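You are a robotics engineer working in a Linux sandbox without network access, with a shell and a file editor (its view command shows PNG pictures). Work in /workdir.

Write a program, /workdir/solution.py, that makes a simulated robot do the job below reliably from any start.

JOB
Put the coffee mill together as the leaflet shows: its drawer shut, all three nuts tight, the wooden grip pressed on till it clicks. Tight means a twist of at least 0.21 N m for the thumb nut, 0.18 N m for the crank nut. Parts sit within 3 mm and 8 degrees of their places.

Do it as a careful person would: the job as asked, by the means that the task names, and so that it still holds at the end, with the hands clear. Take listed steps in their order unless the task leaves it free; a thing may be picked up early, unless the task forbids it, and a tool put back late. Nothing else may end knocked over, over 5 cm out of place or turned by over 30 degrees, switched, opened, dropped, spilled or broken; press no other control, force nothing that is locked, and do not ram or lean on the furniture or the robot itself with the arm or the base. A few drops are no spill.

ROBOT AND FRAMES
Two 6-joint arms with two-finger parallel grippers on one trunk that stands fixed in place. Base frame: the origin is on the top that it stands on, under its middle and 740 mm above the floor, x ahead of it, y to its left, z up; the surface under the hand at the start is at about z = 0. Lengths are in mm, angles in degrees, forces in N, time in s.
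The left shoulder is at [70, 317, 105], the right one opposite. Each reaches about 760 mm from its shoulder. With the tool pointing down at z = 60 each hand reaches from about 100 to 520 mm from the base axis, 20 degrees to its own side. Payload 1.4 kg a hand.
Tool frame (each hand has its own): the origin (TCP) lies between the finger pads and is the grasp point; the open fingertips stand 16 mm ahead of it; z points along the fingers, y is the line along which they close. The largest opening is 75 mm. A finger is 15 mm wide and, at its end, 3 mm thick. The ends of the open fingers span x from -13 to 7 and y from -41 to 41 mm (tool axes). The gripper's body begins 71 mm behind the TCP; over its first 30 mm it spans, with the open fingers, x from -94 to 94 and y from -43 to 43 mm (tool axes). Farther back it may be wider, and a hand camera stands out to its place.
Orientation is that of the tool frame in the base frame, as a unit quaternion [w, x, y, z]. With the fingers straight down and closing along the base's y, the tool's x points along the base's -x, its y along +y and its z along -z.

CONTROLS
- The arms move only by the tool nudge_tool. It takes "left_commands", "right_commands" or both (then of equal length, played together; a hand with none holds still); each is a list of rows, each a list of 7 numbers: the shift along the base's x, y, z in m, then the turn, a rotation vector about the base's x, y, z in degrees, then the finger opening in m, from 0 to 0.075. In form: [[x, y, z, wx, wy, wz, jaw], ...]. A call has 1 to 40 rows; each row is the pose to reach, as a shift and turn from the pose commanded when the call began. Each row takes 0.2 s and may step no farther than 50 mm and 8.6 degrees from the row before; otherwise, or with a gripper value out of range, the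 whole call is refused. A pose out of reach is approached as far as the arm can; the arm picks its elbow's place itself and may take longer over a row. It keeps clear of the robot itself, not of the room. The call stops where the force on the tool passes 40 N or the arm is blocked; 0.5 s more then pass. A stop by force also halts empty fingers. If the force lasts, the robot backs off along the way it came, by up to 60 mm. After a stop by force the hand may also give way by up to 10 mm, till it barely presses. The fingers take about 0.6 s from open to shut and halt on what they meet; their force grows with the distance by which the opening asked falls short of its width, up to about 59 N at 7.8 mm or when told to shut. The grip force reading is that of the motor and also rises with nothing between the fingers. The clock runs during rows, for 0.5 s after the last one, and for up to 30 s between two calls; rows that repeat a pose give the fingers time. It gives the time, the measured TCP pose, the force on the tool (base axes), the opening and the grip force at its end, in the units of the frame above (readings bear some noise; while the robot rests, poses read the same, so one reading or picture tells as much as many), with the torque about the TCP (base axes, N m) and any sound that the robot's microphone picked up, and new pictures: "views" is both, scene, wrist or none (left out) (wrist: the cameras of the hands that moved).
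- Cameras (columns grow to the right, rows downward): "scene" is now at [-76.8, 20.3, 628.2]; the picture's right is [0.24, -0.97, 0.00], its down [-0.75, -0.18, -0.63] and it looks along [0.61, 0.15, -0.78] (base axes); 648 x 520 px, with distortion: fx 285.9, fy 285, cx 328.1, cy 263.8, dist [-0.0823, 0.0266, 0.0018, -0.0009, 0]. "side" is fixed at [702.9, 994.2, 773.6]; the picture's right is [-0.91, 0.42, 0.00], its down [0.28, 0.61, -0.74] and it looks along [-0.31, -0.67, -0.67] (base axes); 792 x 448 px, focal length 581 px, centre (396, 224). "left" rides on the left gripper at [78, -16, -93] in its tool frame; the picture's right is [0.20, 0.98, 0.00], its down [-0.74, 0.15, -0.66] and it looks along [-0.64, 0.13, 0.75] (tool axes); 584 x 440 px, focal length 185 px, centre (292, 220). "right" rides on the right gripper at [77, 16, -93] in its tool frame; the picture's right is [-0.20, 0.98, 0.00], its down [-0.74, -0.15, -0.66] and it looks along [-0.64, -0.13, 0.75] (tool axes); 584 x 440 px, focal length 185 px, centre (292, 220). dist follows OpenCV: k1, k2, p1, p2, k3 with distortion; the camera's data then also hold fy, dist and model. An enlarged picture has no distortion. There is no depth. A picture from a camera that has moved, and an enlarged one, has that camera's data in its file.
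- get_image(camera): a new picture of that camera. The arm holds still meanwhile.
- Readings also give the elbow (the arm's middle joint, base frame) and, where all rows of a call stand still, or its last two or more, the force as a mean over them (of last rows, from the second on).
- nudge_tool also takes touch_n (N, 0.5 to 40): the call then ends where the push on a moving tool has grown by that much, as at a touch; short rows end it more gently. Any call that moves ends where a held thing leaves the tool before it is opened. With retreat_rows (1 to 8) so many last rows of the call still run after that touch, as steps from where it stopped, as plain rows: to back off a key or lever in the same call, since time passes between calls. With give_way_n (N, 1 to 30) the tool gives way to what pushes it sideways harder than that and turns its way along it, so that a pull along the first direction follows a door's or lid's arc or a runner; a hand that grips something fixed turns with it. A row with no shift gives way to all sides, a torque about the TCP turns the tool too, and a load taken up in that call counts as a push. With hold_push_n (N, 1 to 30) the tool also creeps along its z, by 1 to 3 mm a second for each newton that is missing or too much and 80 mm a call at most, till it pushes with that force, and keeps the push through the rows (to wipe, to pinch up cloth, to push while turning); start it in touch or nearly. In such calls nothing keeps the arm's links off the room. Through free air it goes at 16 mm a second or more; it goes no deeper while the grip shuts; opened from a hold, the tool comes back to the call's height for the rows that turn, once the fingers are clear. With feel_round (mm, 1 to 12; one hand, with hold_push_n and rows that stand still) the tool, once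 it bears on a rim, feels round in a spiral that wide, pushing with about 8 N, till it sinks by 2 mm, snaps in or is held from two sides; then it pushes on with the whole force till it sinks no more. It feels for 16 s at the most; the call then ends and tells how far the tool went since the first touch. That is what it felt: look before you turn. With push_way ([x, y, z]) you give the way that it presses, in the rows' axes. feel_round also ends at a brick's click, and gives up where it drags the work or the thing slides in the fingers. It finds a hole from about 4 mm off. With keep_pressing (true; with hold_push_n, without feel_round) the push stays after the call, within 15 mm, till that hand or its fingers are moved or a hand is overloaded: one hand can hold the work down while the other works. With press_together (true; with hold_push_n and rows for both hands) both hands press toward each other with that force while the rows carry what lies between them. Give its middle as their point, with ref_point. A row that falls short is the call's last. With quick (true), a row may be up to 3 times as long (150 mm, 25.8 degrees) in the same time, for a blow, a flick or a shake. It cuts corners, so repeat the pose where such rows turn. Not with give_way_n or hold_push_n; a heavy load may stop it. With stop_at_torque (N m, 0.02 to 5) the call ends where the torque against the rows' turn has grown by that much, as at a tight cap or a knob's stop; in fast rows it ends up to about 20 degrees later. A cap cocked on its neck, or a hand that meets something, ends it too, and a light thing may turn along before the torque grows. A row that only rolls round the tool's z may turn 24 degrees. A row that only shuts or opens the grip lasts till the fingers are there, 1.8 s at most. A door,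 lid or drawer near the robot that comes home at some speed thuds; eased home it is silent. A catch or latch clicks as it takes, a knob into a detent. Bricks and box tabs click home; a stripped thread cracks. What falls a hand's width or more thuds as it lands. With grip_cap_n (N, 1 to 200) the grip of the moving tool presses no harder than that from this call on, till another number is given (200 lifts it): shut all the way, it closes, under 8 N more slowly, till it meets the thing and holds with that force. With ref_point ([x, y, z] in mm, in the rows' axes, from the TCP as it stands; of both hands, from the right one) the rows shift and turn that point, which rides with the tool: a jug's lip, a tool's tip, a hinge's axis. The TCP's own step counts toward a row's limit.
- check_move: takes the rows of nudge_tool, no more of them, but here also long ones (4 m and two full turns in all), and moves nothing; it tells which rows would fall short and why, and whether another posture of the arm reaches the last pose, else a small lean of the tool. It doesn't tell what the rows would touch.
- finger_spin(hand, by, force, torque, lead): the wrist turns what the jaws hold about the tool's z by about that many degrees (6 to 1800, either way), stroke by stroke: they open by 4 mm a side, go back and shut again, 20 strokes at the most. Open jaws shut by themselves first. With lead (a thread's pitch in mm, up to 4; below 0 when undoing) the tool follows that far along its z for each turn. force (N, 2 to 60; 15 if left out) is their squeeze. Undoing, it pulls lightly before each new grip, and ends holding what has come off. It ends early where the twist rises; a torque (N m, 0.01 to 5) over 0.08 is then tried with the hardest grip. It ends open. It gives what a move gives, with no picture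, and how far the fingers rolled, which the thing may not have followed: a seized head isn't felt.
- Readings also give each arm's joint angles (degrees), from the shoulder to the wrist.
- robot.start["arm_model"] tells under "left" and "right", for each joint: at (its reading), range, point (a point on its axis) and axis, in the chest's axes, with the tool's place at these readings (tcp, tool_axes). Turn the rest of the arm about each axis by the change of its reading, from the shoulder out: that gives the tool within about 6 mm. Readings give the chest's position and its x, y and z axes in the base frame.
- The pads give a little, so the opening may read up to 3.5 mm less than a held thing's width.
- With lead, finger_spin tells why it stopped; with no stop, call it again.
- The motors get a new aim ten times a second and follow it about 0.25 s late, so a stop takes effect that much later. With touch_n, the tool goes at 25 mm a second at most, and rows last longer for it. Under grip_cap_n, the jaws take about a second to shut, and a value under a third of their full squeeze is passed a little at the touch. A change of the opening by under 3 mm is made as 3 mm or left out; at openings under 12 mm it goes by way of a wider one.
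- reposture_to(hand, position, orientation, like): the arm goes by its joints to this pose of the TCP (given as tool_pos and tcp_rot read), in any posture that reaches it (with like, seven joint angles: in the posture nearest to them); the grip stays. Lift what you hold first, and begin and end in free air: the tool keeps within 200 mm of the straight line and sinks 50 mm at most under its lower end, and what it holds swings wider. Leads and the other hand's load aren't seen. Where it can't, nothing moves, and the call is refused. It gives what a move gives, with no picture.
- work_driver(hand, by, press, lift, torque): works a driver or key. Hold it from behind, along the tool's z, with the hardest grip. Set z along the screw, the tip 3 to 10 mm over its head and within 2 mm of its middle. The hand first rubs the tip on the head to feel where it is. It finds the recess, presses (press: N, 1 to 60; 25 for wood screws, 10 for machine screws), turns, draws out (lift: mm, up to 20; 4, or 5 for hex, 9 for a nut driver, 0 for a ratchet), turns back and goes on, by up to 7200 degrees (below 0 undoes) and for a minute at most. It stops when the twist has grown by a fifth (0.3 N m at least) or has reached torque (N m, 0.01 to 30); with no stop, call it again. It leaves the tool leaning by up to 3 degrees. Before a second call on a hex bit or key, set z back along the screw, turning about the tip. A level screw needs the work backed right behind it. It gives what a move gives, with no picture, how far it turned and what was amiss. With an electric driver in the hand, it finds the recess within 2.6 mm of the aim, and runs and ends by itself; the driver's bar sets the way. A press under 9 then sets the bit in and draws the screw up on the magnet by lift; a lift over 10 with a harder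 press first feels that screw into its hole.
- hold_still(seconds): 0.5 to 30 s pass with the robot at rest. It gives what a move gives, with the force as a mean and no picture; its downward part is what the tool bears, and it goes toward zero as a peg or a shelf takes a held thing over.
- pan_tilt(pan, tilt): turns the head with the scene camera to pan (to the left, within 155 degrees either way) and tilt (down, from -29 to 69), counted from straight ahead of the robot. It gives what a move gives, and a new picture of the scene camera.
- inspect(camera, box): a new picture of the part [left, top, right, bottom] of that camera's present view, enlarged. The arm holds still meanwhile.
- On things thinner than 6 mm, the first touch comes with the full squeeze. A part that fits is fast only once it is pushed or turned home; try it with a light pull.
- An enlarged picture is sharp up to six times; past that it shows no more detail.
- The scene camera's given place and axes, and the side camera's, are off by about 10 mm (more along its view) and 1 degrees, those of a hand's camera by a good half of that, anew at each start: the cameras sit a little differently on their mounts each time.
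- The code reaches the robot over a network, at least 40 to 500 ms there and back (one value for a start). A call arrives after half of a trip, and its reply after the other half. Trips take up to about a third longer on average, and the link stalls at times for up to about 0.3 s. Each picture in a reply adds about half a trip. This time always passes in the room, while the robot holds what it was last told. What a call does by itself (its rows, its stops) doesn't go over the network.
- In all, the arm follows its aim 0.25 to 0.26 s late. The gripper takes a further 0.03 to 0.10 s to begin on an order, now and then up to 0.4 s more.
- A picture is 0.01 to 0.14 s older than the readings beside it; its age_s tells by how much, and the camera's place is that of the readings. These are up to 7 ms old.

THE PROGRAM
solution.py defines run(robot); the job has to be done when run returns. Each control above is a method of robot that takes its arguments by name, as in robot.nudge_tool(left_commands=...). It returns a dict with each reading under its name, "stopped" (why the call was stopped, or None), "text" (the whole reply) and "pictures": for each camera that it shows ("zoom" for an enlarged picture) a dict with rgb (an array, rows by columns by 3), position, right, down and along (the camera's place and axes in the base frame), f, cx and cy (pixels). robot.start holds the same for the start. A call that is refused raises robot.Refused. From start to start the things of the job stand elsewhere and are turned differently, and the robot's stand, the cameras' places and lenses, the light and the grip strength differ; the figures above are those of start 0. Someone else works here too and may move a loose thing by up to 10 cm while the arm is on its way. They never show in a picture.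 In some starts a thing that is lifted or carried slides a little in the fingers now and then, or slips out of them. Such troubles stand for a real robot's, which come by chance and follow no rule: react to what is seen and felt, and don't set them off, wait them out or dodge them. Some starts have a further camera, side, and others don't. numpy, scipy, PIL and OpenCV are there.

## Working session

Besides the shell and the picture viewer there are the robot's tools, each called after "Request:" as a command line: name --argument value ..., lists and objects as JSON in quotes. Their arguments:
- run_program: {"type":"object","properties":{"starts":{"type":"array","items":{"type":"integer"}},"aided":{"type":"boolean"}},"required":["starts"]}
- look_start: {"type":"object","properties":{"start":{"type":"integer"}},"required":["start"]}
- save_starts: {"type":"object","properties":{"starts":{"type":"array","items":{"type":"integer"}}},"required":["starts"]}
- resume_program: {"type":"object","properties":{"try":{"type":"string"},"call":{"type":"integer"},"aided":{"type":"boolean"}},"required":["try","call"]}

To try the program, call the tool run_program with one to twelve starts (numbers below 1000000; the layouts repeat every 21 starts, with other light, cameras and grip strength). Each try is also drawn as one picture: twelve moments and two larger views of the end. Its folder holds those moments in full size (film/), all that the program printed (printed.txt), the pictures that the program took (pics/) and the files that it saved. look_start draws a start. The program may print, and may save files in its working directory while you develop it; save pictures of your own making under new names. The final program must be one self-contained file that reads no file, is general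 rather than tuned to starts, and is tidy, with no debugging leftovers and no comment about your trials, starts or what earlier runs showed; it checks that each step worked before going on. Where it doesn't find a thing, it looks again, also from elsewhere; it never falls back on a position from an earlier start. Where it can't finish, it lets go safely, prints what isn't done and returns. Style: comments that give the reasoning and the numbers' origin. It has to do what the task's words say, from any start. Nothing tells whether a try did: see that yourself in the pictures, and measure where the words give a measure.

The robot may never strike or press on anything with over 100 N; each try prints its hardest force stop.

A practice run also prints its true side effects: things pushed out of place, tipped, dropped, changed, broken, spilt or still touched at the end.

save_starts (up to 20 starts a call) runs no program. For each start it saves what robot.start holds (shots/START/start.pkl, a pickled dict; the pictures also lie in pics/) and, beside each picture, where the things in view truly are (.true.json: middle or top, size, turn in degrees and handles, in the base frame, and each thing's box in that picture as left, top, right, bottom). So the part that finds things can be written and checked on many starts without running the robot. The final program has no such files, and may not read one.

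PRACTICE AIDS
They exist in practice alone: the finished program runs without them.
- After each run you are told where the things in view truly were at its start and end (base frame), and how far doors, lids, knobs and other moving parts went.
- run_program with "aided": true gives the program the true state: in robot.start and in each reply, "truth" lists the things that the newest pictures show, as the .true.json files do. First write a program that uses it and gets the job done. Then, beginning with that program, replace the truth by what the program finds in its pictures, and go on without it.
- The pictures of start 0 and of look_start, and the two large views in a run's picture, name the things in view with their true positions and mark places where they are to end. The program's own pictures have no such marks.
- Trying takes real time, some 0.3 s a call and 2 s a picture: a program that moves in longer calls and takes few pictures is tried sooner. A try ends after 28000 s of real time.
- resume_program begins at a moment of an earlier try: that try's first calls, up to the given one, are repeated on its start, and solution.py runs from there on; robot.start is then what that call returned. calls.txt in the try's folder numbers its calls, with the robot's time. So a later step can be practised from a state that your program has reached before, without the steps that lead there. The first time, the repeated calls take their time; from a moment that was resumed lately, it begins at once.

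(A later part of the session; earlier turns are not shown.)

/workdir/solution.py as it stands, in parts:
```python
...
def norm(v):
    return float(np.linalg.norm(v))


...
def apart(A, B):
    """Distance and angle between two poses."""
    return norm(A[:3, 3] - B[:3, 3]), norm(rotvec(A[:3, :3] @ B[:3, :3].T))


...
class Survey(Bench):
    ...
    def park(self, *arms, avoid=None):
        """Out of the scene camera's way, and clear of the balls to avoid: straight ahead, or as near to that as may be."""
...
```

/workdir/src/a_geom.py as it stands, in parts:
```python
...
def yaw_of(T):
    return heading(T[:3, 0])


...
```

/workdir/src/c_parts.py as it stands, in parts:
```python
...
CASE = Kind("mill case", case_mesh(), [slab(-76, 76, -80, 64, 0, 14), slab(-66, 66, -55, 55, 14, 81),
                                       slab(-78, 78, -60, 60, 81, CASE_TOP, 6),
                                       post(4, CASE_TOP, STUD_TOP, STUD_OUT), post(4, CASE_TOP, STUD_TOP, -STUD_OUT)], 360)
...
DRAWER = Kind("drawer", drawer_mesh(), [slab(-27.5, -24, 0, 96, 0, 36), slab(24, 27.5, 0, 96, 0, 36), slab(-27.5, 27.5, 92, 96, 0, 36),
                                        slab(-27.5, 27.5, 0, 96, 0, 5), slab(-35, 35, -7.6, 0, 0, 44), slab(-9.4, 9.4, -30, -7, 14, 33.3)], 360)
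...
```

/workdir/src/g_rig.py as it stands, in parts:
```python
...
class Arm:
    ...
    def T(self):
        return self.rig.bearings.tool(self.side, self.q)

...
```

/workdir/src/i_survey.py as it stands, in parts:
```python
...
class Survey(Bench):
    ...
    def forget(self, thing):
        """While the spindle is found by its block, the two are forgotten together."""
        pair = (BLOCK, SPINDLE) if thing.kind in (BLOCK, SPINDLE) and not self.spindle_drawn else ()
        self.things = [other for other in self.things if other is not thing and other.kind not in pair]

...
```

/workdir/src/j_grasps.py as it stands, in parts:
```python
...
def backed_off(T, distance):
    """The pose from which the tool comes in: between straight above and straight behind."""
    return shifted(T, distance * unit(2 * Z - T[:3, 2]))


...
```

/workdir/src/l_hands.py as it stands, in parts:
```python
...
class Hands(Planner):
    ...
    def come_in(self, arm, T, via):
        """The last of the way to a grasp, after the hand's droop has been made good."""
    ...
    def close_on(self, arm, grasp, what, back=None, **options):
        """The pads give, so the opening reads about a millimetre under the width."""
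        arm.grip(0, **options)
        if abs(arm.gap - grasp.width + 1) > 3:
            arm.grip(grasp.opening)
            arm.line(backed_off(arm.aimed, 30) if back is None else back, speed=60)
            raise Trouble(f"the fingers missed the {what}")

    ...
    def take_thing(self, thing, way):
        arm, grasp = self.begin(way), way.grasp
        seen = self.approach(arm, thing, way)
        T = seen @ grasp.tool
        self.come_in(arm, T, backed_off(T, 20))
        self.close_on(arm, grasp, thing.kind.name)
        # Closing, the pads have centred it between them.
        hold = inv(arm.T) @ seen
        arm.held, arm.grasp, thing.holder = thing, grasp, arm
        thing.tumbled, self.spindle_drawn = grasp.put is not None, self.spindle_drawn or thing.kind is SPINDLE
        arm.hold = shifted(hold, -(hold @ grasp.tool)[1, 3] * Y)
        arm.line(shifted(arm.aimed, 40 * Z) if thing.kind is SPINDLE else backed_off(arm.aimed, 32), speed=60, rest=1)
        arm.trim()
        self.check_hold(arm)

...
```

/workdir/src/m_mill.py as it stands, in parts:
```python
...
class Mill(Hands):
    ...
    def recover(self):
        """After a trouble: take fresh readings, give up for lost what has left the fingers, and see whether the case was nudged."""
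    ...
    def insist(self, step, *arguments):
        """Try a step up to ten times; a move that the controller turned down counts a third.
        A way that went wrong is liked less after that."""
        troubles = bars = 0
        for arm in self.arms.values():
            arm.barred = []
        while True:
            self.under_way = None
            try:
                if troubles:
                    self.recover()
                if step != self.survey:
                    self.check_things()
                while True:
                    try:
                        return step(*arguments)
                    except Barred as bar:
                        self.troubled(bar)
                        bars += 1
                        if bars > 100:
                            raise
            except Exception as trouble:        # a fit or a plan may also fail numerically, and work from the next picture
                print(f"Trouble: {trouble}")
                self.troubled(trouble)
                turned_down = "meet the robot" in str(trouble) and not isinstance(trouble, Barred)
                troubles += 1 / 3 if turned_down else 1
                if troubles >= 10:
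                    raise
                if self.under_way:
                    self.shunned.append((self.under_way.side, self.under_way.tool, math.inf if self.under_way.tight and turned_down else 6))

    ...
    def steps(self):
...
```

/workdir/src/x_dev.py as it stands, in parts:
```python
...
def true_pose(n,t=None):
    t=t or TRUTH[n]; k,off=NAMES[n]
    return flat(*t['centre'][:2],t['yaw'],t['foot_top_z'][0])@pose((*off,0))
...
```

```bash
cd /workdir && rm -rf src_059 && cp -r src src_059 && PYTHONPATH=. python3 - <<'EOF'
import re
p='/workdir/src/l_hands.py'; s=open(p).read()
old='''        self.come_in(arm, T, backed_off(T, 20))
        self.close_on(arm, grasp, thing.kind.name)
'''
assert s.count(old)==1
s=s.replace(old,'''        try:
            self.come_in(arm, T, backed_off(T, 20))
        except Trouble as trouble:
            # It may lie otherwise than it seemed to, so it is searched for afresh.
            if "fingers meet" in str(trouble):
                self.forget(thing)
            raise
        self.close_on(arm, grasp, thing.kind.name)
''')
open(p,'w').write(s)
EOF
cat > tmp/diag.py <<'EOF'

_come=Hands.come_in
def _come2(self,arm,T,via):
    line=arm.line
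    def spy(*a,**k):
        r=line(*a,**k); log('        come_in line: off',arm.T[:3,3]-T[:3,3],'T',T[:3,3],'z axis',T[:3,2]*10,'y axis',T[:3,1]*10,'F',self.robot.last[arm.side+'_force'],'gap',arm.gap,'q',arm.q,r['text'][:0]); return r
    arm.line=spy
    for t in self.things:
        if t.kind in (DRAWER,CASE): log('        believed',t.kind.name,t.T[:3,3],'%.1f'%yaw_of(t.T))
    for n in ('grounds drawer','mill case'):
        if n in TRUTH: P=true_pose(n); log('        true',n,P[:3,3],'%.1f'%yaw_of(P))
    try: return _come(self,arm,T,via)
    finally: del arm.line
Hands.come_in=_come2
class Cut(BaseException): pass
_ct=Mill.check_things
def _ct2(self):
    if time.time()-_T0>170: log('CUT'); raise Cut('diagnostic run cut short')
    return _ct(self)
Mill.check_things=_ct2
def run(robot):
    b=Mill(Spy(robot))
    for step in b.steps()[:3]:
        log('STEP',step[0],_at(b),'real %.0f'%(time.time()-_T0)); b.insist(*step[1:])
    log('DRAWER IN',_at(b))
    raise Cut('diagnostic run cut short')
EOF
./mk tmp/diag.py
```

```text
(no output)
```

Request:
run_program --starts '[293]' --aided true

```text
start 293: the program crashed; ended at 140 s after 83 calls; force stops 0; side effects: mill case is still touched; picture: runs/061_start293/film.png
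truly, at the start (base frame, mm): mill case middle [459.0, -51.0, 55.0], turned 178.0 degrees; grounds drawer middle [609.0, 17.0, 22.0], turned -170.0 degrees; outer burr middle [460.0, 67.0, 11.0], turned -50.0 degrees; steel spindle middle [323.0, -104.0, 81.0], turned -166.0 degrees; thrust washer middle [483.0, 208.0, 4.0], turned 103.0 degrees; cone burr middle [405.0, 214.0, 11.0], turned -52.0 degrees; spindle sleeve middle [426.0, 161.0, 14.0], turned -67.0 degrees; red hopper middle [709.0, -32.0, 29.0], turned -95.0 degrees; hopper cover middle [735.0, -181.0, 8.0], turned 93.0 degrees; notched grind ring middle [48.0, -86.0, 6.0], turned 48.0 degrees; lock ring middle [284.0, -188.0, 4.0], turned 32.0 degrees; crank arm middle [604.0, 206.0, 14.0], turned -90.0 degrees; thumb nut middle [137.0, -24.0, 8.0], turned 173.0 degrees; thumb nut middle [221.0, -142.0, 8.0], turned -109.0 degrees; crank nut middle [310.0, 28.0, 10.0], turned -78.0 degrees; wooden crank grip middle [413.0, -185.0, 13.0], turned 40.0 degrees
truly, at the end (base frame, mm): mill case middle [459.0, -51.0, 55.0], turned 178.0 degrees; grounds drawer middle [609.0, 17.0, 22.0], turned -170.0 degrees; outer burr middle [322.0, 121.0, 11.0], turned -29.0 degrees; steel spindle middle [323.0, -104.0, 81.0], turned -166.0 degrees; thrust washer middle [483.0, 208.0, 4.0], turned 103.0 degrees; cone burr middle [405.0, 214.0, 11.0], turned -52.0 degrees; spindle sleeve middle [426.0, 161.0, 14.0], turned -67.0 degrees; red hopper middle [709.0, -32.0, 29.0], turned -95.0 degrees; hopper cover middle [735.0, -181.0, 8.0], turned 93.0 degrees; notched grind ring middle [48.0, -86.0, 6.0], turned 48.0 degrees; lock ring middle [284.0, -188.0, 4.0], turned 32.0 degrees; crank arm middle [604.0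, 206.0, 14.0], turned -90.0 degrees; thumb nut middle [137.0, -24.0, 8.0], turned 173.0 degrees; thumb nut middle [221.0, -142.0, 8.0], turned -109.0 degrees; crank nut middle [310.0, 28.0, 10.0], turned -78.0 degrees; wooden crank grip middle [413.0, -185.0, 13.0], turned 40.0 degrees
Trouble: the fingers meet something
Traceback (most recent call last):
  File "solution.py", line 3782, in run
    log('STEP',step[0],_at(b),'real %.0f'%(time.time()-_T0)); b.insist(*step[1:])
                                                              ~~~~~~~~^^^^^^^^^^^
  File "solution.py", line 3562, in insist
    self.check_things()
    ~~~~~~~~~~~~~~~~~^^
  File "solution.py", line 3776, in _ct2
    if time.time()-_T0>170: log('CUT'); raise Cut('diagnostic run cut short')
                                        ^^^^^^^^^^^^^^^^^^^^^^^^^^^^^^^^^^^^^
<run_path>.Cut: diagnostic run cut short
```

```bash
cd /workdir && cp final_059.py solution.py && d=$(ls -d runs/060* | head -1) && grep -v "sight_fingers" $d/log.txt | cut -c1-260 | tail -n 90
```

```text
ls: cannot access 'runs/060*': No such file or directory
grep: /log.txt: No such file or directory
```

```bash
cd /workdir && d=runs/061_start293 && grep -v "sight_fingers" $d/log.txt | cut -c1-300 | tail -n 70; tail -n 14 $d/replies.txt | cut -c1-420
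```

```text
STEP find the parts #0 0s real 0
      FOUND mill case [495.4 -40.9  54.5] 178 v5
      FOUND spindle's block [667.9  41.6  12.8] 9 v7
      sight_case v8 #18 scene => fit(0.75 n379 s0.1 [ 0.7  0.1  0.9  0.  -0.1  0. ]) 
      sight_case v9 #20 right 0.6 => fit(0.76 n298 s0.1 [-0.1 -0.2 -0.   0.  -0.  -0. ]) 
      sight_case v10 #22 right 0.5 => fit(0.74 n374 s2.6 [-1.   1.2  0.3  0.8 -0.6  0.1]) 
      sight_case v11 #24 right 0.5 => fit(0.83 n149 s2.8 [ 1.7 -1.4  0.3 -0.1 -0.5 -0.1]) 
      sight_case v12 #26 right 0.5 => fit(0.77 n180 s2.3 [ 0.4  0.4  1.5  0.2 -0.2 -0. ]) 
      sight_case v13 #28 right 0.5 => fit(0.70 n293 s2.3 [ 0.  -1.3 -0.  -0.1 -0.  -0.2]) 
      sight_case v14 #31 left 0.6 => fit(0.81 n396 s0.1 [ 0.2 -0.3  0.2 -0.1 -0.   0. ]) 
      sight_case v15 #33 left 0.5 => fit(0.88 n166 s3.8 [-0.7 -1.2  2.6 -0.4 -0.5 -0.1]) 
      sight_case v16 #35 left 0.5 => fit(0.81 n318 s3.2 [ 1.1  2.2 -1.6  0.2 -0.1  0.1]) 
      sight_case v17 #37 left 0.5 => fit(0.86 n170 s1.9 [-0.1  1.  -1.2  0.2  0.1  0.2]) 
      sight_case v18 #39 left 0.5 => fit(0.74 n327 s2.1 [-0.8 -0.4  0.2 -0.1  0.1 -0. ]) 
      sight_case v19 #41 scene => fit(0.74 n214 s0.2 [ 0.  -0.1 -0.  -0.  -0.  -0. ]) 
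  > find_all #42 70s cpu 12 
      FOUND hopper [704.6 -27.3  29.1] 85 v22
      FOUND drawer [603.1  20.4  21.8] -170 v22
      FOUND spindle's block [ 320.2 -104.7   12.8] 14 v23
      FOUND wooden grip [ 409.9 -184.1   13.5] -140 v23
      FOUND lock ring [ 281.7 -189.1    4. ] 0 v23
      FOUND hopper cover [ 731.5 -176.     8. ] 0 v24
      FOUND grind ring [ 43.7 -88.8   6. ] 0 v25
      FOUND crank arm [595.8 208.7  14. ] -89 v26
      FOUND thrust washer [474.7 210.    4. ] 0 v26
      FOUND sleeve [418.3 162.7  13.5] 0 v27
      FOUND outer burr [453.7  69.   10.5] 13 v27
      FOUND thumb nut [132.3 -25.9   6.9] 0 v28
      FOUND crank nut [305.3  27.5  10.2] 0 v29
      FOUND thumb nut [ 217.6 -144.2    6.9] 0 v30
      FOUND cone burr [397.1 214.6  11. ] 0 v31
  > confirm #53 70s cpu 30 drawer
      sight_loose v32 #55 drawer left => fit(0.76 n485 s1.6 [ 2.  -1.1 -1.6  0.  -0.1 -0.2]) 
STEP make way for the drawer #55 97s real 140
      sight_loose v34 #57 hopper cover scene => fit(0.86 n296 s1.2 [ 1.8 -0.4 -1.4 -0.1  0.1  5.5]) 
      sight_loose v35 #58 crank arm scene => fit(0.84 n447 s1.0 [ 1.6  0.5 -1.3 -0.1  0.1  0. ]) 
      sight_loose v36 #59 sleeve scene => fit(0.80 n156 s0.6 [ 0.5  0.1 -0.7  0.   0.1 -0.8]) 
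STEP put the drawer in #59 97s real 150
      sight_loose v38 #61 hopper cover scene => fit(0.87 n296 s1.1 [ 1.9 -0.4 -1.3 -0.2  0.1  4.6]) 
      sight_loose v39 #62 crank arm scene => fit(0.84 n447 s1.0 [ 1.6  0.5 -1.4 -0.1  0.1  0. ]) 
  > clear #62 97s cpu 35 way(left lean 35 w55 score -17 extra 48 blk ['outer burr'])
  > take_thing #62 97s cpu 37 outer burr way(left lean 15 w35 score 19 extra  blk [])
      sight_loose v40 #64 outer burr left => fit(0.77 n612 s3.4 [ 0.2 -1.8 -2.7 -0.3 -0.2 -2.7]) 
        believed mill case [454.2 -57.6   0. ] 178.5
        believed drawer [597.7  52.6   0. ] -169.8
        true grounds drawer [603.2  50.    0. ] -170.0
        true mill case [458.7 -59.    0. ] 178.0
        come_in line: off [ 0.8 -0.6  4.4] T [451.1  70.4  23.5] z axis [ 1.7 -2.  -9.7] y axis [7.6 6.5 0. ] F [2.1, 1.5, 8.2] gap 51.1 q [-31.6  38.7  73.1  50.9   3.3  17.7] 
      sight_held v41 #70 left => fit(0.52 n336 s1.4 [ 0.1  0.1 -1.5  0.6 -0.6  0.2]) 
  > put_down #70 116s cpu 39 way(left lean 15 w35 score 20 extra  blk [])
      sight_held v42 #72 left => fit(0.49 n335 s0.9 [-0.1  0.1 -0.1  1.1  0.6 -0. ]) 
        sink #75 True [ 142.7 -177.9    7.3] -> [ 143.6 -178.8    0.4] short -0.1 F [-2.2, 0.3, 0.2]
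  > take_thing #77 130s cpu 41 drawer way(left lean 45 w10 score 5 extra  blk [])
      sight_loose v43 #79 drawer left => fit(0.75 n411 s1.4 [-2.7 -0.4  0.2  0.2  0.3  0.4]) 
        believed mill case [454.2 -57.6   0. ] 178.5
        believed drawer [594.8  52.2   0. ] -169.4
        true grounds drawer [603.2  50.    0. ] -170.0
        true mill case [458.7 -59.    0. ] 178.0
        come_in line: off [-4.9 -8.7 15.3] T [584.9  54.2  51.9] z axis [ 6.9  1.3 -7.1] y axis [-1.8  9.8  0. ] F [-0.2, 3.8, 26.8] gap 25.4 q [-31.8  46.6  58.2  35.  -25.5 -32.9] 
        come_in line: off [-5.2 -5.1 23.2] T [584.9  54.2  51.9] z axis [ 6.9  1.3 -7.1] y axis [-1.8  9.8  0. ] F [-1.7, 3.3, 8.1] gap 25.4 q [-32.3  46.2  57.5  36.1 -28.3 -32.9] 
  > forget #81 138s cpu 42 drawer
  TROUBLE #81 138s the fingers meet something ['insert_drawer', 'fetch', 'w', 'take_thing', '_come2', 'come_in']
CUT
#70 116.5 [175] inspect ['left', 4] [] None
#71 121.0 [182] nudge_tool [8] ["left joints allow a turn about the tool's z of: [130.0, -120.0]"] ('left', [317.9, 121.0, 61.3], [3.5, -0.8, -0.6], 35.5, 58.0, [35.3, 3.6, 0.0, 115.1, 42.9, 92.3, 4.7])
#72 121.0 [183] inspect ['left', 4] [] None
#73 123.8 [187] nudge_tool [5] ["left joints allow a turn about the tool's z of: [130.0, -120.0]"] ('left', [321.9, 116.9, 39.6], [-0.4, -0.8, 0.1], 35.5, 58.1, [35.2, 5.2, 0.0, 118.8, 36.5, 91.8, 5.1])
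#74 125.3 [189] nudge_tool [4] ["left joints allow a turn about the tool's z of: [130.0, -120.0]"] ('left', [321.4, 117.2, 34.4], [-1.0, -1.0, 0.7], 35.5, 57.8, [35.2, 5.5, 0.0, 119.7, 35.3, 91.8, 5.1])
#75 126.5 [190] nudge_tool [2] ["left joints allow a turn about the tool's z of: [130.0, -120.0]"] ('left', [321.1, 117.8, 32.7], [-2.2, 0.3, 0.2], 35.5, 58.2, [35.2, 5.6, 0.0, 120.1, 34.9, 91.8, 5.1])
#76 127.7 [191] nudge_tool [2] ["left joints allow a turn about the tool's z of: [130.0, -120.0]"] ('left', [321.8, 117.6, 32.7], [-0.4, -0.5, 1.7], 49.5, 0.1, [35.0, 5.5, 0.0, 120.1, 34.7, 91.6, 5.1])
#77 129.5 [193] nudge_tool [5] ["left joints allow a turn about the tool's z of: [130.0, -120.0]"] ('left', [317.9, 119.4, 67.0], [-0.1, 0.3, -1.5], 49.5, 0.1, [35.2, 2.2, 0.0, 115.5, 42.6, 91.6, 5.1])
#78 133.0 [196] nudge_tool [11] ["left joints allow a turn about the tool's z of: [150.0, -80.0]"] ('left', [582.4, 40.2, 103.9], [-5.0, 4.6, -1.6], 25.4, 0.1, [32.5, 45.3, 0.0, 55.5, 39.0, 119.7, 33.1])
#79 133.0 [197] inspect ['left', 4] [] None
#80 136.2 [200] nudge_tool [7] ["left joints allow a turn about the tool's z of: [150.0, -80.0]"] ('left', [585.2, 32.8, 79.1], [-0.2, 3.8, 26.8], 25.4, 0.1, [31.8, 46.6, 0.0, 58.2, 35.0, 115.5, 32.9])
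#81 137.7 [202] nudge_tool [4] ["left joints allow a turn about the tool's z of: [150.0, -80.0]"] ('left', [584.6, 36.4, 87.1], [-1.7, 3.3, 8.1], 25.4, 0.1, [32.3, 46.2, 0.0, 57.5, 36.0, 118.3, 32.9])
#82 138.7 [203] nudge_tool [1] ["left joints allow a turn about the tool's z of: [150.0, -80.0]"] ('left', [584.7, 36.4, 87.0], [-1.9, 3.8, 7.6], 25.4, 0.1, [32.3, 46.2, 0.0, 57.5, 36.0, 118.3, 32.9])
#83 139.6 [203] nudge_tool [1] ["right joints allow a turn about the tool's z of: [130.0, -140.0]"] ('right', [249.6, -259.6, 273.3], [-0.4, -0.3, 0.3], 74.9, 0.1, [10.0, -38.3, 0.0, 102.8, 69.6, 88.6, 3.7])
```

View /workdir/runs/061_start293/film.png

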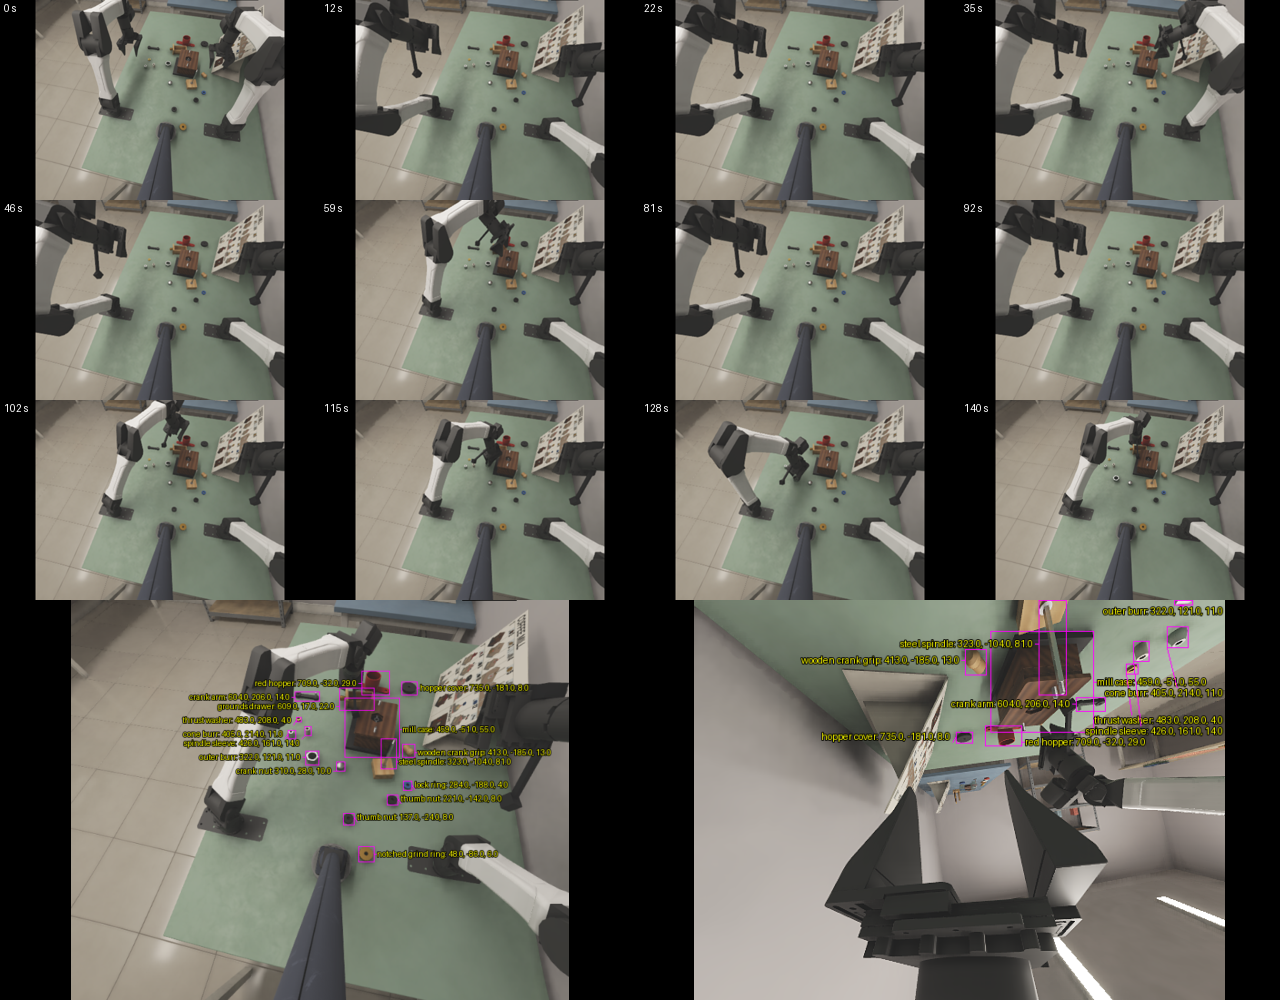

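```bash
cd /workdir && cp src_059/l_hands.py src/l_hands.py && python3 - <<'EOF'
def sub(f,old,new):
    p='/workdir/src/'+f; s=open(p).read(); assert s.count(old)==1,(f,old,s.count(old)); open(p,'w').write(s.replace(old,new))
sub('l_hands.py','''        self.come_in(arm, T, backed_off(T, 20))
        self.close_on(arm, grasp, thing.kind.name)
''','''        try:
            self.come_in(arm, T, backed_off(T, 20))
        except Trouble:
            # A way that is blocked again is given up, so that the thing is taken otherwise, or moved first.
            if any(side == way.side and norm((P - way.tool)[:3, 3]) < 25 and apart(P, way.tool)[1] < 10 for side, P, _ in self.shunned):
                self.shunned.append((way.side, way.tool, math.inf))
            raise
        self.close_on(arm, grasp, thing.kind.name)
''')
sub('m_mill.py','''        troubles = bars = 0
''','''        troubles = bars = pathless = 0
''')
sub('m_mill.py','''                    self.recover()
                if step != self.survey:
''','''                    self.recover()
                # Empty hands that keep finding no path may be hemming each other in: they draw back, the lower one first.
                if pathless % 3 == 2 and not any(arm.held for arm in self.arms.values()):
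                    self.park(*sorted(self.arms.values(), key=lambda arm: arm.T[2, 3]))
                if step != self.survey:
''')
sub('m_mill.py','''                troubles += 1 / 3 if turned_down else 1
''','''                troubles += 1 / 3 if turned_down else 1
                pathless = pathless + 1 if "no free path" in str(trouble) else 0
''')
s=open('/workdir/tmp/diag.py').read()
a=s.index('_ct=Mill.check_things'); b=s.index('def run(robot):')
s=s[:a]+'''_get=Spy.__getattr__
def _get2(s,name):
    if time.time()-_T0>340: log('CUT'); raise Cut('diagnostic run cut short')
    return _get(s,name)
Spy.__getattr__=_get2
'''+s[b:]
open('/workdir/tmp/diag.py','w').write(s)
EOF
python3 mkfinal.py && python3 -m py_compile solution.py && cp solution.py final_062.py && diff final_059.py final_062.py; (timeout 120 ./py tmp/sim.py 16 "" > tmp/dry062.txt 2>&1 &) ; sleep 2; ./mk tmp/diag.py
```

```text
2882c2882,2888
<         self.come_in(arm, T, backed_off(T, 20))
---
>         try:
>             self.come_in(arm, T, backed_off(T, 20))
>         except Trouble:
>             # A way that is blocked again is given up, so that the thing is taken otherwise, or moved first.
>             if any(side == way.side and norm((P - way.tool)[:3, 3]) < 25 and apart(P, way.tool)[1] < 10 for side, P, _ in self.shunned):
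>                 self.shunned.append((way.side, way.tool, math.inf))
>             raise
3549c3555
<         troubles = bars = 0
---
>         troubles = bars = pathless = 0
3556a3563,3565
>                 # Empty hands that keep finding no path may be hemming each other in: they draw back, the lower one first.
>                 if pathless % 3 == 2 and not any(arm.held for arm in self.arms.values()):
>                     self.park(*sorted(self.arms.values(), key=lambda arm: arm.T[2, 3]))
3569a3579
>                 pathless = pathless + 1 if "no free path" in str(trouble) else 0
```

Request:
run_program --starts '[293]' --aided true

```text
start 293: the program crashed; ended at 229 s after 132 calls; force stops 0; side effects: mill drawer is still touched; picture: runs/062_start293/film.png
truly, at the start (base frame, mm): mill case middle [459.0, -51.0, 55.0], turned 178.0 degrees; grounds drawer middle [609.0, 17.0, 22.0], turned -170.0 degrees; outer burr middle [460.0, 67.0, 11.0], turned -50.0 degrees; steel spindle middle [323.0, -104.0, 81.0], turned -166.0 degrees; thrust washer middle [483.0, 208.0, 4.0], turned 103.0 degrees; cone burr middle [405.0, 214.0, 11.0], turned -52.0 degrees; spindle sleeve middle [426.0, 161.0, 14.0], turned -67.0 degrees; red hopper middle [709.0, -32.0, 29.0], turned -95.0 degrees; hopper cover middle [735.0, -181.0, 8.0], turned 93.0 degrees; notched grind ring middle [48.0, -86.0, 6.0], turned 48.0 degrees; lock ring middle [284.0, -188.0, 4.0], turned 32.0 degrees; crank arm middle [604.0, 206.0, 14.0], turned -90.0 degrees; thumb nut middle [137.0, -24.0, 8.0], turned 173.0 degrees; thumb nut middle [221.0, -142.0, 8.0], turned -109.0 degrees; crank nut middle [310.0, 28.0, 10.0], turned -78.0 degrees; wooden crank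 grip middle [413.0, -185.0, 13.0], turned 40.0 degrees
truly, at the end (base frame, mm): mill case middle [459.0, -51.0, 55.0], turned 178.0 degrees; grounds drawer middle [464.0, 56.0, 38.0], turned 178.0 degrees; outer burr middle [320.0, 125.0, 11.0], turned -30.0 degrees; steel spindle middle [323.0, -104.0, 81.0], turned -166.0 degrees; thrust washer middle [483.0, 208.0, 4.0], turned 103.0 degrees; cone burr middle [405.0, 214.0, 11.0], turned -52.0 degrees; spindle sleeve middle [426.0, 161.0, 14.0], turned -67.0 degrees; red hopper middle [709.0, -32.0, 29.0], turned -95.0 degrees; hopper cover middle [735.0, -181.0, 8.0], turned 93.0 degrees; notched grind ring middle [48.0, -86.0, 6.0], turned 48.0 degrees; lock ring middle [284.0, -188.0, 4.0], turned 32.0 degrees; crank arm middle [604.0, 206.0, 14.0], turned -90.0 degrees; thumb nut middle [137.0, -24.0, 8.0], turned 173.0 degrees; thumb nut middle [221.0, -142.0, 8.0], turned -109.0 degrees; crank nut middle [310.0, 28.0, 10.0], turned -78.0 degrees; wooden crank grip middle [413.0, -185.0, 13.0], turned 40.0 degrees
Trouble: the fingers meet something
Trouble: the fingers meet something
Traceback (most recent call last):
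  File "solution.py", line 3786, in run
    log('STEP',step[0],_at(b),'real %.0f'%(time.time()-_T0)); b.insist(*step[1:])
                                                              ~~~~~~~~^^^^^^^^^^^
  File "solution.py", line 3568, in insist
    return step(*arguments)
  File "solution.py", line 3469, in insert_drawer
    arm.line(T, speed=35, rest=1)
    ~~~~~~~~^^^^^^^^^^^^^^^^^^^^^
  File "solution.py", line 1436, in line
    return self.glide([self.command_for(T) for T in poses], speed / 200, rest=rest)
           ~~~~~~~~~~^^^^^^^^^^^^^^^^^^^^^^^^^^^^^^^^^^^^^^^^^^^^^^^^^^^^^^^^^^^^^^
  File "solution.py", line 1421, in glide
    return self.play(rows, jaws)
           ~~~~~~~~~^^^^^^^^^^^^
  File "solution.py", line 1387, in play
    reply = self.rig.take(self.rig.robot.nudge_tool(**self.rows(aims[part], jaws[part]), **options))
                          ^^^^^^^^^^^^^^^^^^^^^^^^^
  File "solution.py", line 3780, in _get2
    if time.time()-_T0>340: log('CUT'); raise Cut('diagnostic run cut short')
                                        ^^^^^^^^^^^^^^^^^^^^^^^^^^^^^^^^^^^^^
<run_path>.Cut: diagnostic run cut short
```

```bash
cd /workdir && cp final_059.py solution.py && d=$(ls -dt runs/06*_start293 | head -1) && echo $d && grep -v "sight_fingers\|believed\|true \|FOUND\|sight_case" $d/log.txt | cut -c1-230 | tail -n 50; echo; tail -n 5 tmp/dry062.txt | cut -c1-200
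```

```text
runs/062_start293
STEP find the parts #0 0s real 0
  > find_all #42 70s cpu 12 
  > confirm #53 70s cpu 29 drawer
      sight_loose v32 #55 drawer left => fit(0.75 n486 s3.3 [ 1.3 -0.9 -3.5  0.1  0.  -0.2]) 
STEP make way for the drawer #55 96s real 138
      sight_loose v34 #57 hopper cover scene => fit(0.87 n294 s1.1 [ 1.9 -0.4 -1.4 -0.1  0.1  2.2]) 
      sight_loose v35 #58 crank arm scene => fit(0.84 n447 s1.0 [ 1.6  0.5 -1.4 -0.1  0.1  0. ]) 
      sight_loose v36 #59 thumb nut scene => fit(0.71 n218 s0.4 [ 0.  -0.1  0.2 -0.  -0.  -2.1]) 
STEP put the drawer in #59 96s real 148
      sight_loose v38 #61 hopper cover scene => fit(0.87 n296 s1.2 [ 2.  -0.4 -1.3 -0.2  0.1  5. ]) 
      sight_loose v39 #62 crank arm scene => fit(0.84 n447 s1.0 [ 1.6  0.5 -1.3 -0.1  0.1 -0. ]) 
  > clear #62 96s cpu 34 way(left lean 35 w55 score -17 extra 48 blk ['outer burr'])
  > take_thing #62 96s cpu 36 outer burr way(left lean 15 w35 score 19 extra  blk [])
      sight_loose v40 #64 outer burr left => fit(0.77 n615 s3.9 [ 0.1 -1.9 -3.1 -0.4 -0.2 -2.5]) 
        come_in line: off [ 0.8 -1.1  4.6] T [451.1  70.   23.1] z axis [ 1.7 -2.  -9.7] y axis [7.6 6.5 0. ] F [1.7, 0.2, 7.4] gap 51.1 q [-31.6  38.4  73.7  50.4   3.2  17.4] 
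      sight_held v41 #70 left => fit(0.47 n334 s2.0 [ 0.1  0.1 -2.3 -1.4  0.4 -0.6]) 
  > put_down #70 115s cpu 38 way(left lean 15 w35 score 20 extra  blk [])
      sight_held v42 #72 left => fit(0.47 n329 s0.7 [-0.1  0.1  0.   0.4  0.4  0.2]) 
        sink #75 True [ 143.5 -178.6    7.6] -> [ 143.9 -179.     1.1] short 0.6 F [-0.1, 0.3, 0.8]
  > take_thing #77 128s cpu 40 drawer way(left lean 45 w10 score 6 extra  blk [])
      sight_loose v43 #79 drawer left => fit(0.76 n420 s1.5 [-0.5 -1.7 -0.5  0.1  0.4  0.2]) 
        come_in line: off [-4.8 -8.5 15.1] T [584.7  53.7  51.2] z axis [ 7.   1.3 -7.1] y axis [-1.8  9.8  0. ] F [-5.2, 7.9, 26.7] gap 25.4 q [-31.8  46.2  59.2  34.  -25.5 -32.3] 
        come_in line: off [-5.5 -4.9 23.3] T [584.7  53.7  51.2] z axis [ 7.   1.3 -7.1] y axis [-1.8  9.8  0. ] F [0.1, 4.1, 8.8] gap 25.4 q [-32.3  45.7  58.6  35.1 -28.3 -32.4] 
  TROUBLE #81 136s the fingers meet something ['insert_drawer', 'fetch', 'w', 'take_thing', '_come2', 'come_in']
      sight_loose v45 #85 hopper cover scene => fit(0.87 n297 s1.2 [ 1.9 -0.4 -1.4 -0.1  0.1  5.5]) 
      sight_loose v46 #86 crank arm scene => fit(0.77 n218 s0.4 [ 0.8  0.3 -0.6  0.   0.1  0.2]) 
      sight_loose v47 #87 thumb nut scene => fit(0.70 n219 s0.2 [-0.2  0.1  0.2 -0.  -0.   0.3]) 
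  > take_thing #87 138s cpu 43 drawer way(left lean 45 w10 score -2 extra  blk [])
      sight_loose v48 #89 drawer left => fit(0.73 n425 s2.3 [ 2.7  1.1 -1.7  0.4 -0.   0.6]) 
        come_in line: off [ -8.2 -10.5  14.8] T [587.1  54.6  50. ] z axis [ 6.9  1.3 -7.1] y axis [-1.9  9.8  0. ] F [-5.1, 4.4, 27.8] gap 25.4 q [-31.8  46.9  57.7  35.7 -25.  -33.6] 
        come_in line: off [-8.7 -6.7 23. ] T [587.1  54.6  50. ] z axis [ 6.9  1.3 -7.1] y axis [-1.9  9.8  0. ] F [5.7, -1.8, 10.3] gap 25.4 q [-32.2  46.5  56.9  37.  -27.7 -33.8] 
  TROUBLE #91 148s the fingers meet something ['insert_drawer', 'fetch', 'w', 'take_thing', '_come2', 'come_in']
      sight_loose v50 #95 hopper cover scene => fit(0.87 n297 s1.2 [ 1.9 -0.4 -1.4 -0.1  0.1  5.7]) 
      sight_loose v51 #96 crank arm scene => fit(0.77 n212 s0.4 [ 0.7  0.1 -0.6 -0.   0.1  0. ]) 
  > take_thing #99 158s cpu 47 drawer way(right lean 55 w10 score 6 extra  blk [])
      sight_loose v52 #101 drawer right => fit(0.65 n463 s0.7 [ 0.1 -0.1 -0.8  0.1  0.1 -0.4]) 
        come_in line: off [-0.4  1.7 -0.2] T [608.8  57.3  46.5] z axis [ 8.1  1.5 -5.7] y axis [-1.8  9.8  0. ] F [-4.4, -2.4, 0.0] gap 25.0 q [36.9 58.3 49.4 19.1 21.1 20.2] 
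      sight_held v53 #106 right => fit(0.64 n453 s1.7 [ 0.1 -0.2  0.9  1.3  0.8 -0.5]) 
  > put_down #106 171s cpu 49 way(right lean 55 w10 score 5 extra  blk [])
      sight_held v54 #110 right => fit(0.70 n452 s1.1 [ 0.4 -0.1  0.   0.4  0.8 -0.2]) 
        sink #112 False [ 302.8 -182.2    5.4] -> [ 302.1 -185.     3.3] short 2.9 F [0.7, -1.5, 1.5]
  > take_thing #114 191s cpu 57 drawer way(left lean 35 w55 score 15 extra  blk [])
      sight_loose v55 #117 drawer left => fit(0.70 n439 s2.4 [ 1.8  0.5  2.5 -0.2 -0.1  1.6]) 
        come_in line: off [ 0.4 -0.9 -1.5] T [175.7 130.5  36.2] z axis [ 5.6 -1.3 -8.2] y axis [2.3 9.7 0. ] F [0.6, -0.1, 1.6] gap 71.0 q [-71.1 -27.8 148.3  35.1 -31.  -52.6] 
      sight_held v56 #122 left => fit(0.62 n395 s1.1 [-0.2  0.   0.2 -0.2  0.1  0.1]) 
      sight_held v57 #124 left => fit(0.67 n223 s1.4 [ 0.   0.2  0.2 -0.1 -0.   0. ]) 
        sink #128 True [   1.9 -160.1   19. ] -> [   1.7 -158.9   12.6] short 0.7 F [2.8, -0.9, 1.5]
CUT

Traceback (most recent call last):
  File "/workdir/tmp/sim.py", line 76, in <module>
    for k in sys.argv[1:]: go(*map(int,k.split(':')))
                           ~~^^^^^^^^^^^^^^^^^^^^^^^^
ValueError: invalid literal for int() with base 10: ''
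```

```bash
cd /workdir && cp final_062.py solution.py && python3 -m py_compile solution.py && timeout 10 python3 tmp/unused.py | tail -n 5; grep -c "Spy\|truth\|pickle\|open(" solution.py; timeout 55 ./py tmp/sim.py 16 2>&1 | tail -n 6 | cut -c1-220; cmp solution.py final_062.py && echo installed
```

```text
unused: ['_']
self attrs never defined: set()
0
   put the cone burr on 235s cpu 43
      take cone burr (left lean 35 sc 18 ) [315. 300.]
   put the sleeve on 270s cpu 46
      take sleeve (left lean 41 sc 17 ) [375.  47.]
   put the hopper on 304s cpu 51
      take hopper (left lean 45 sc 16 ) [465. 625.]
installed
```

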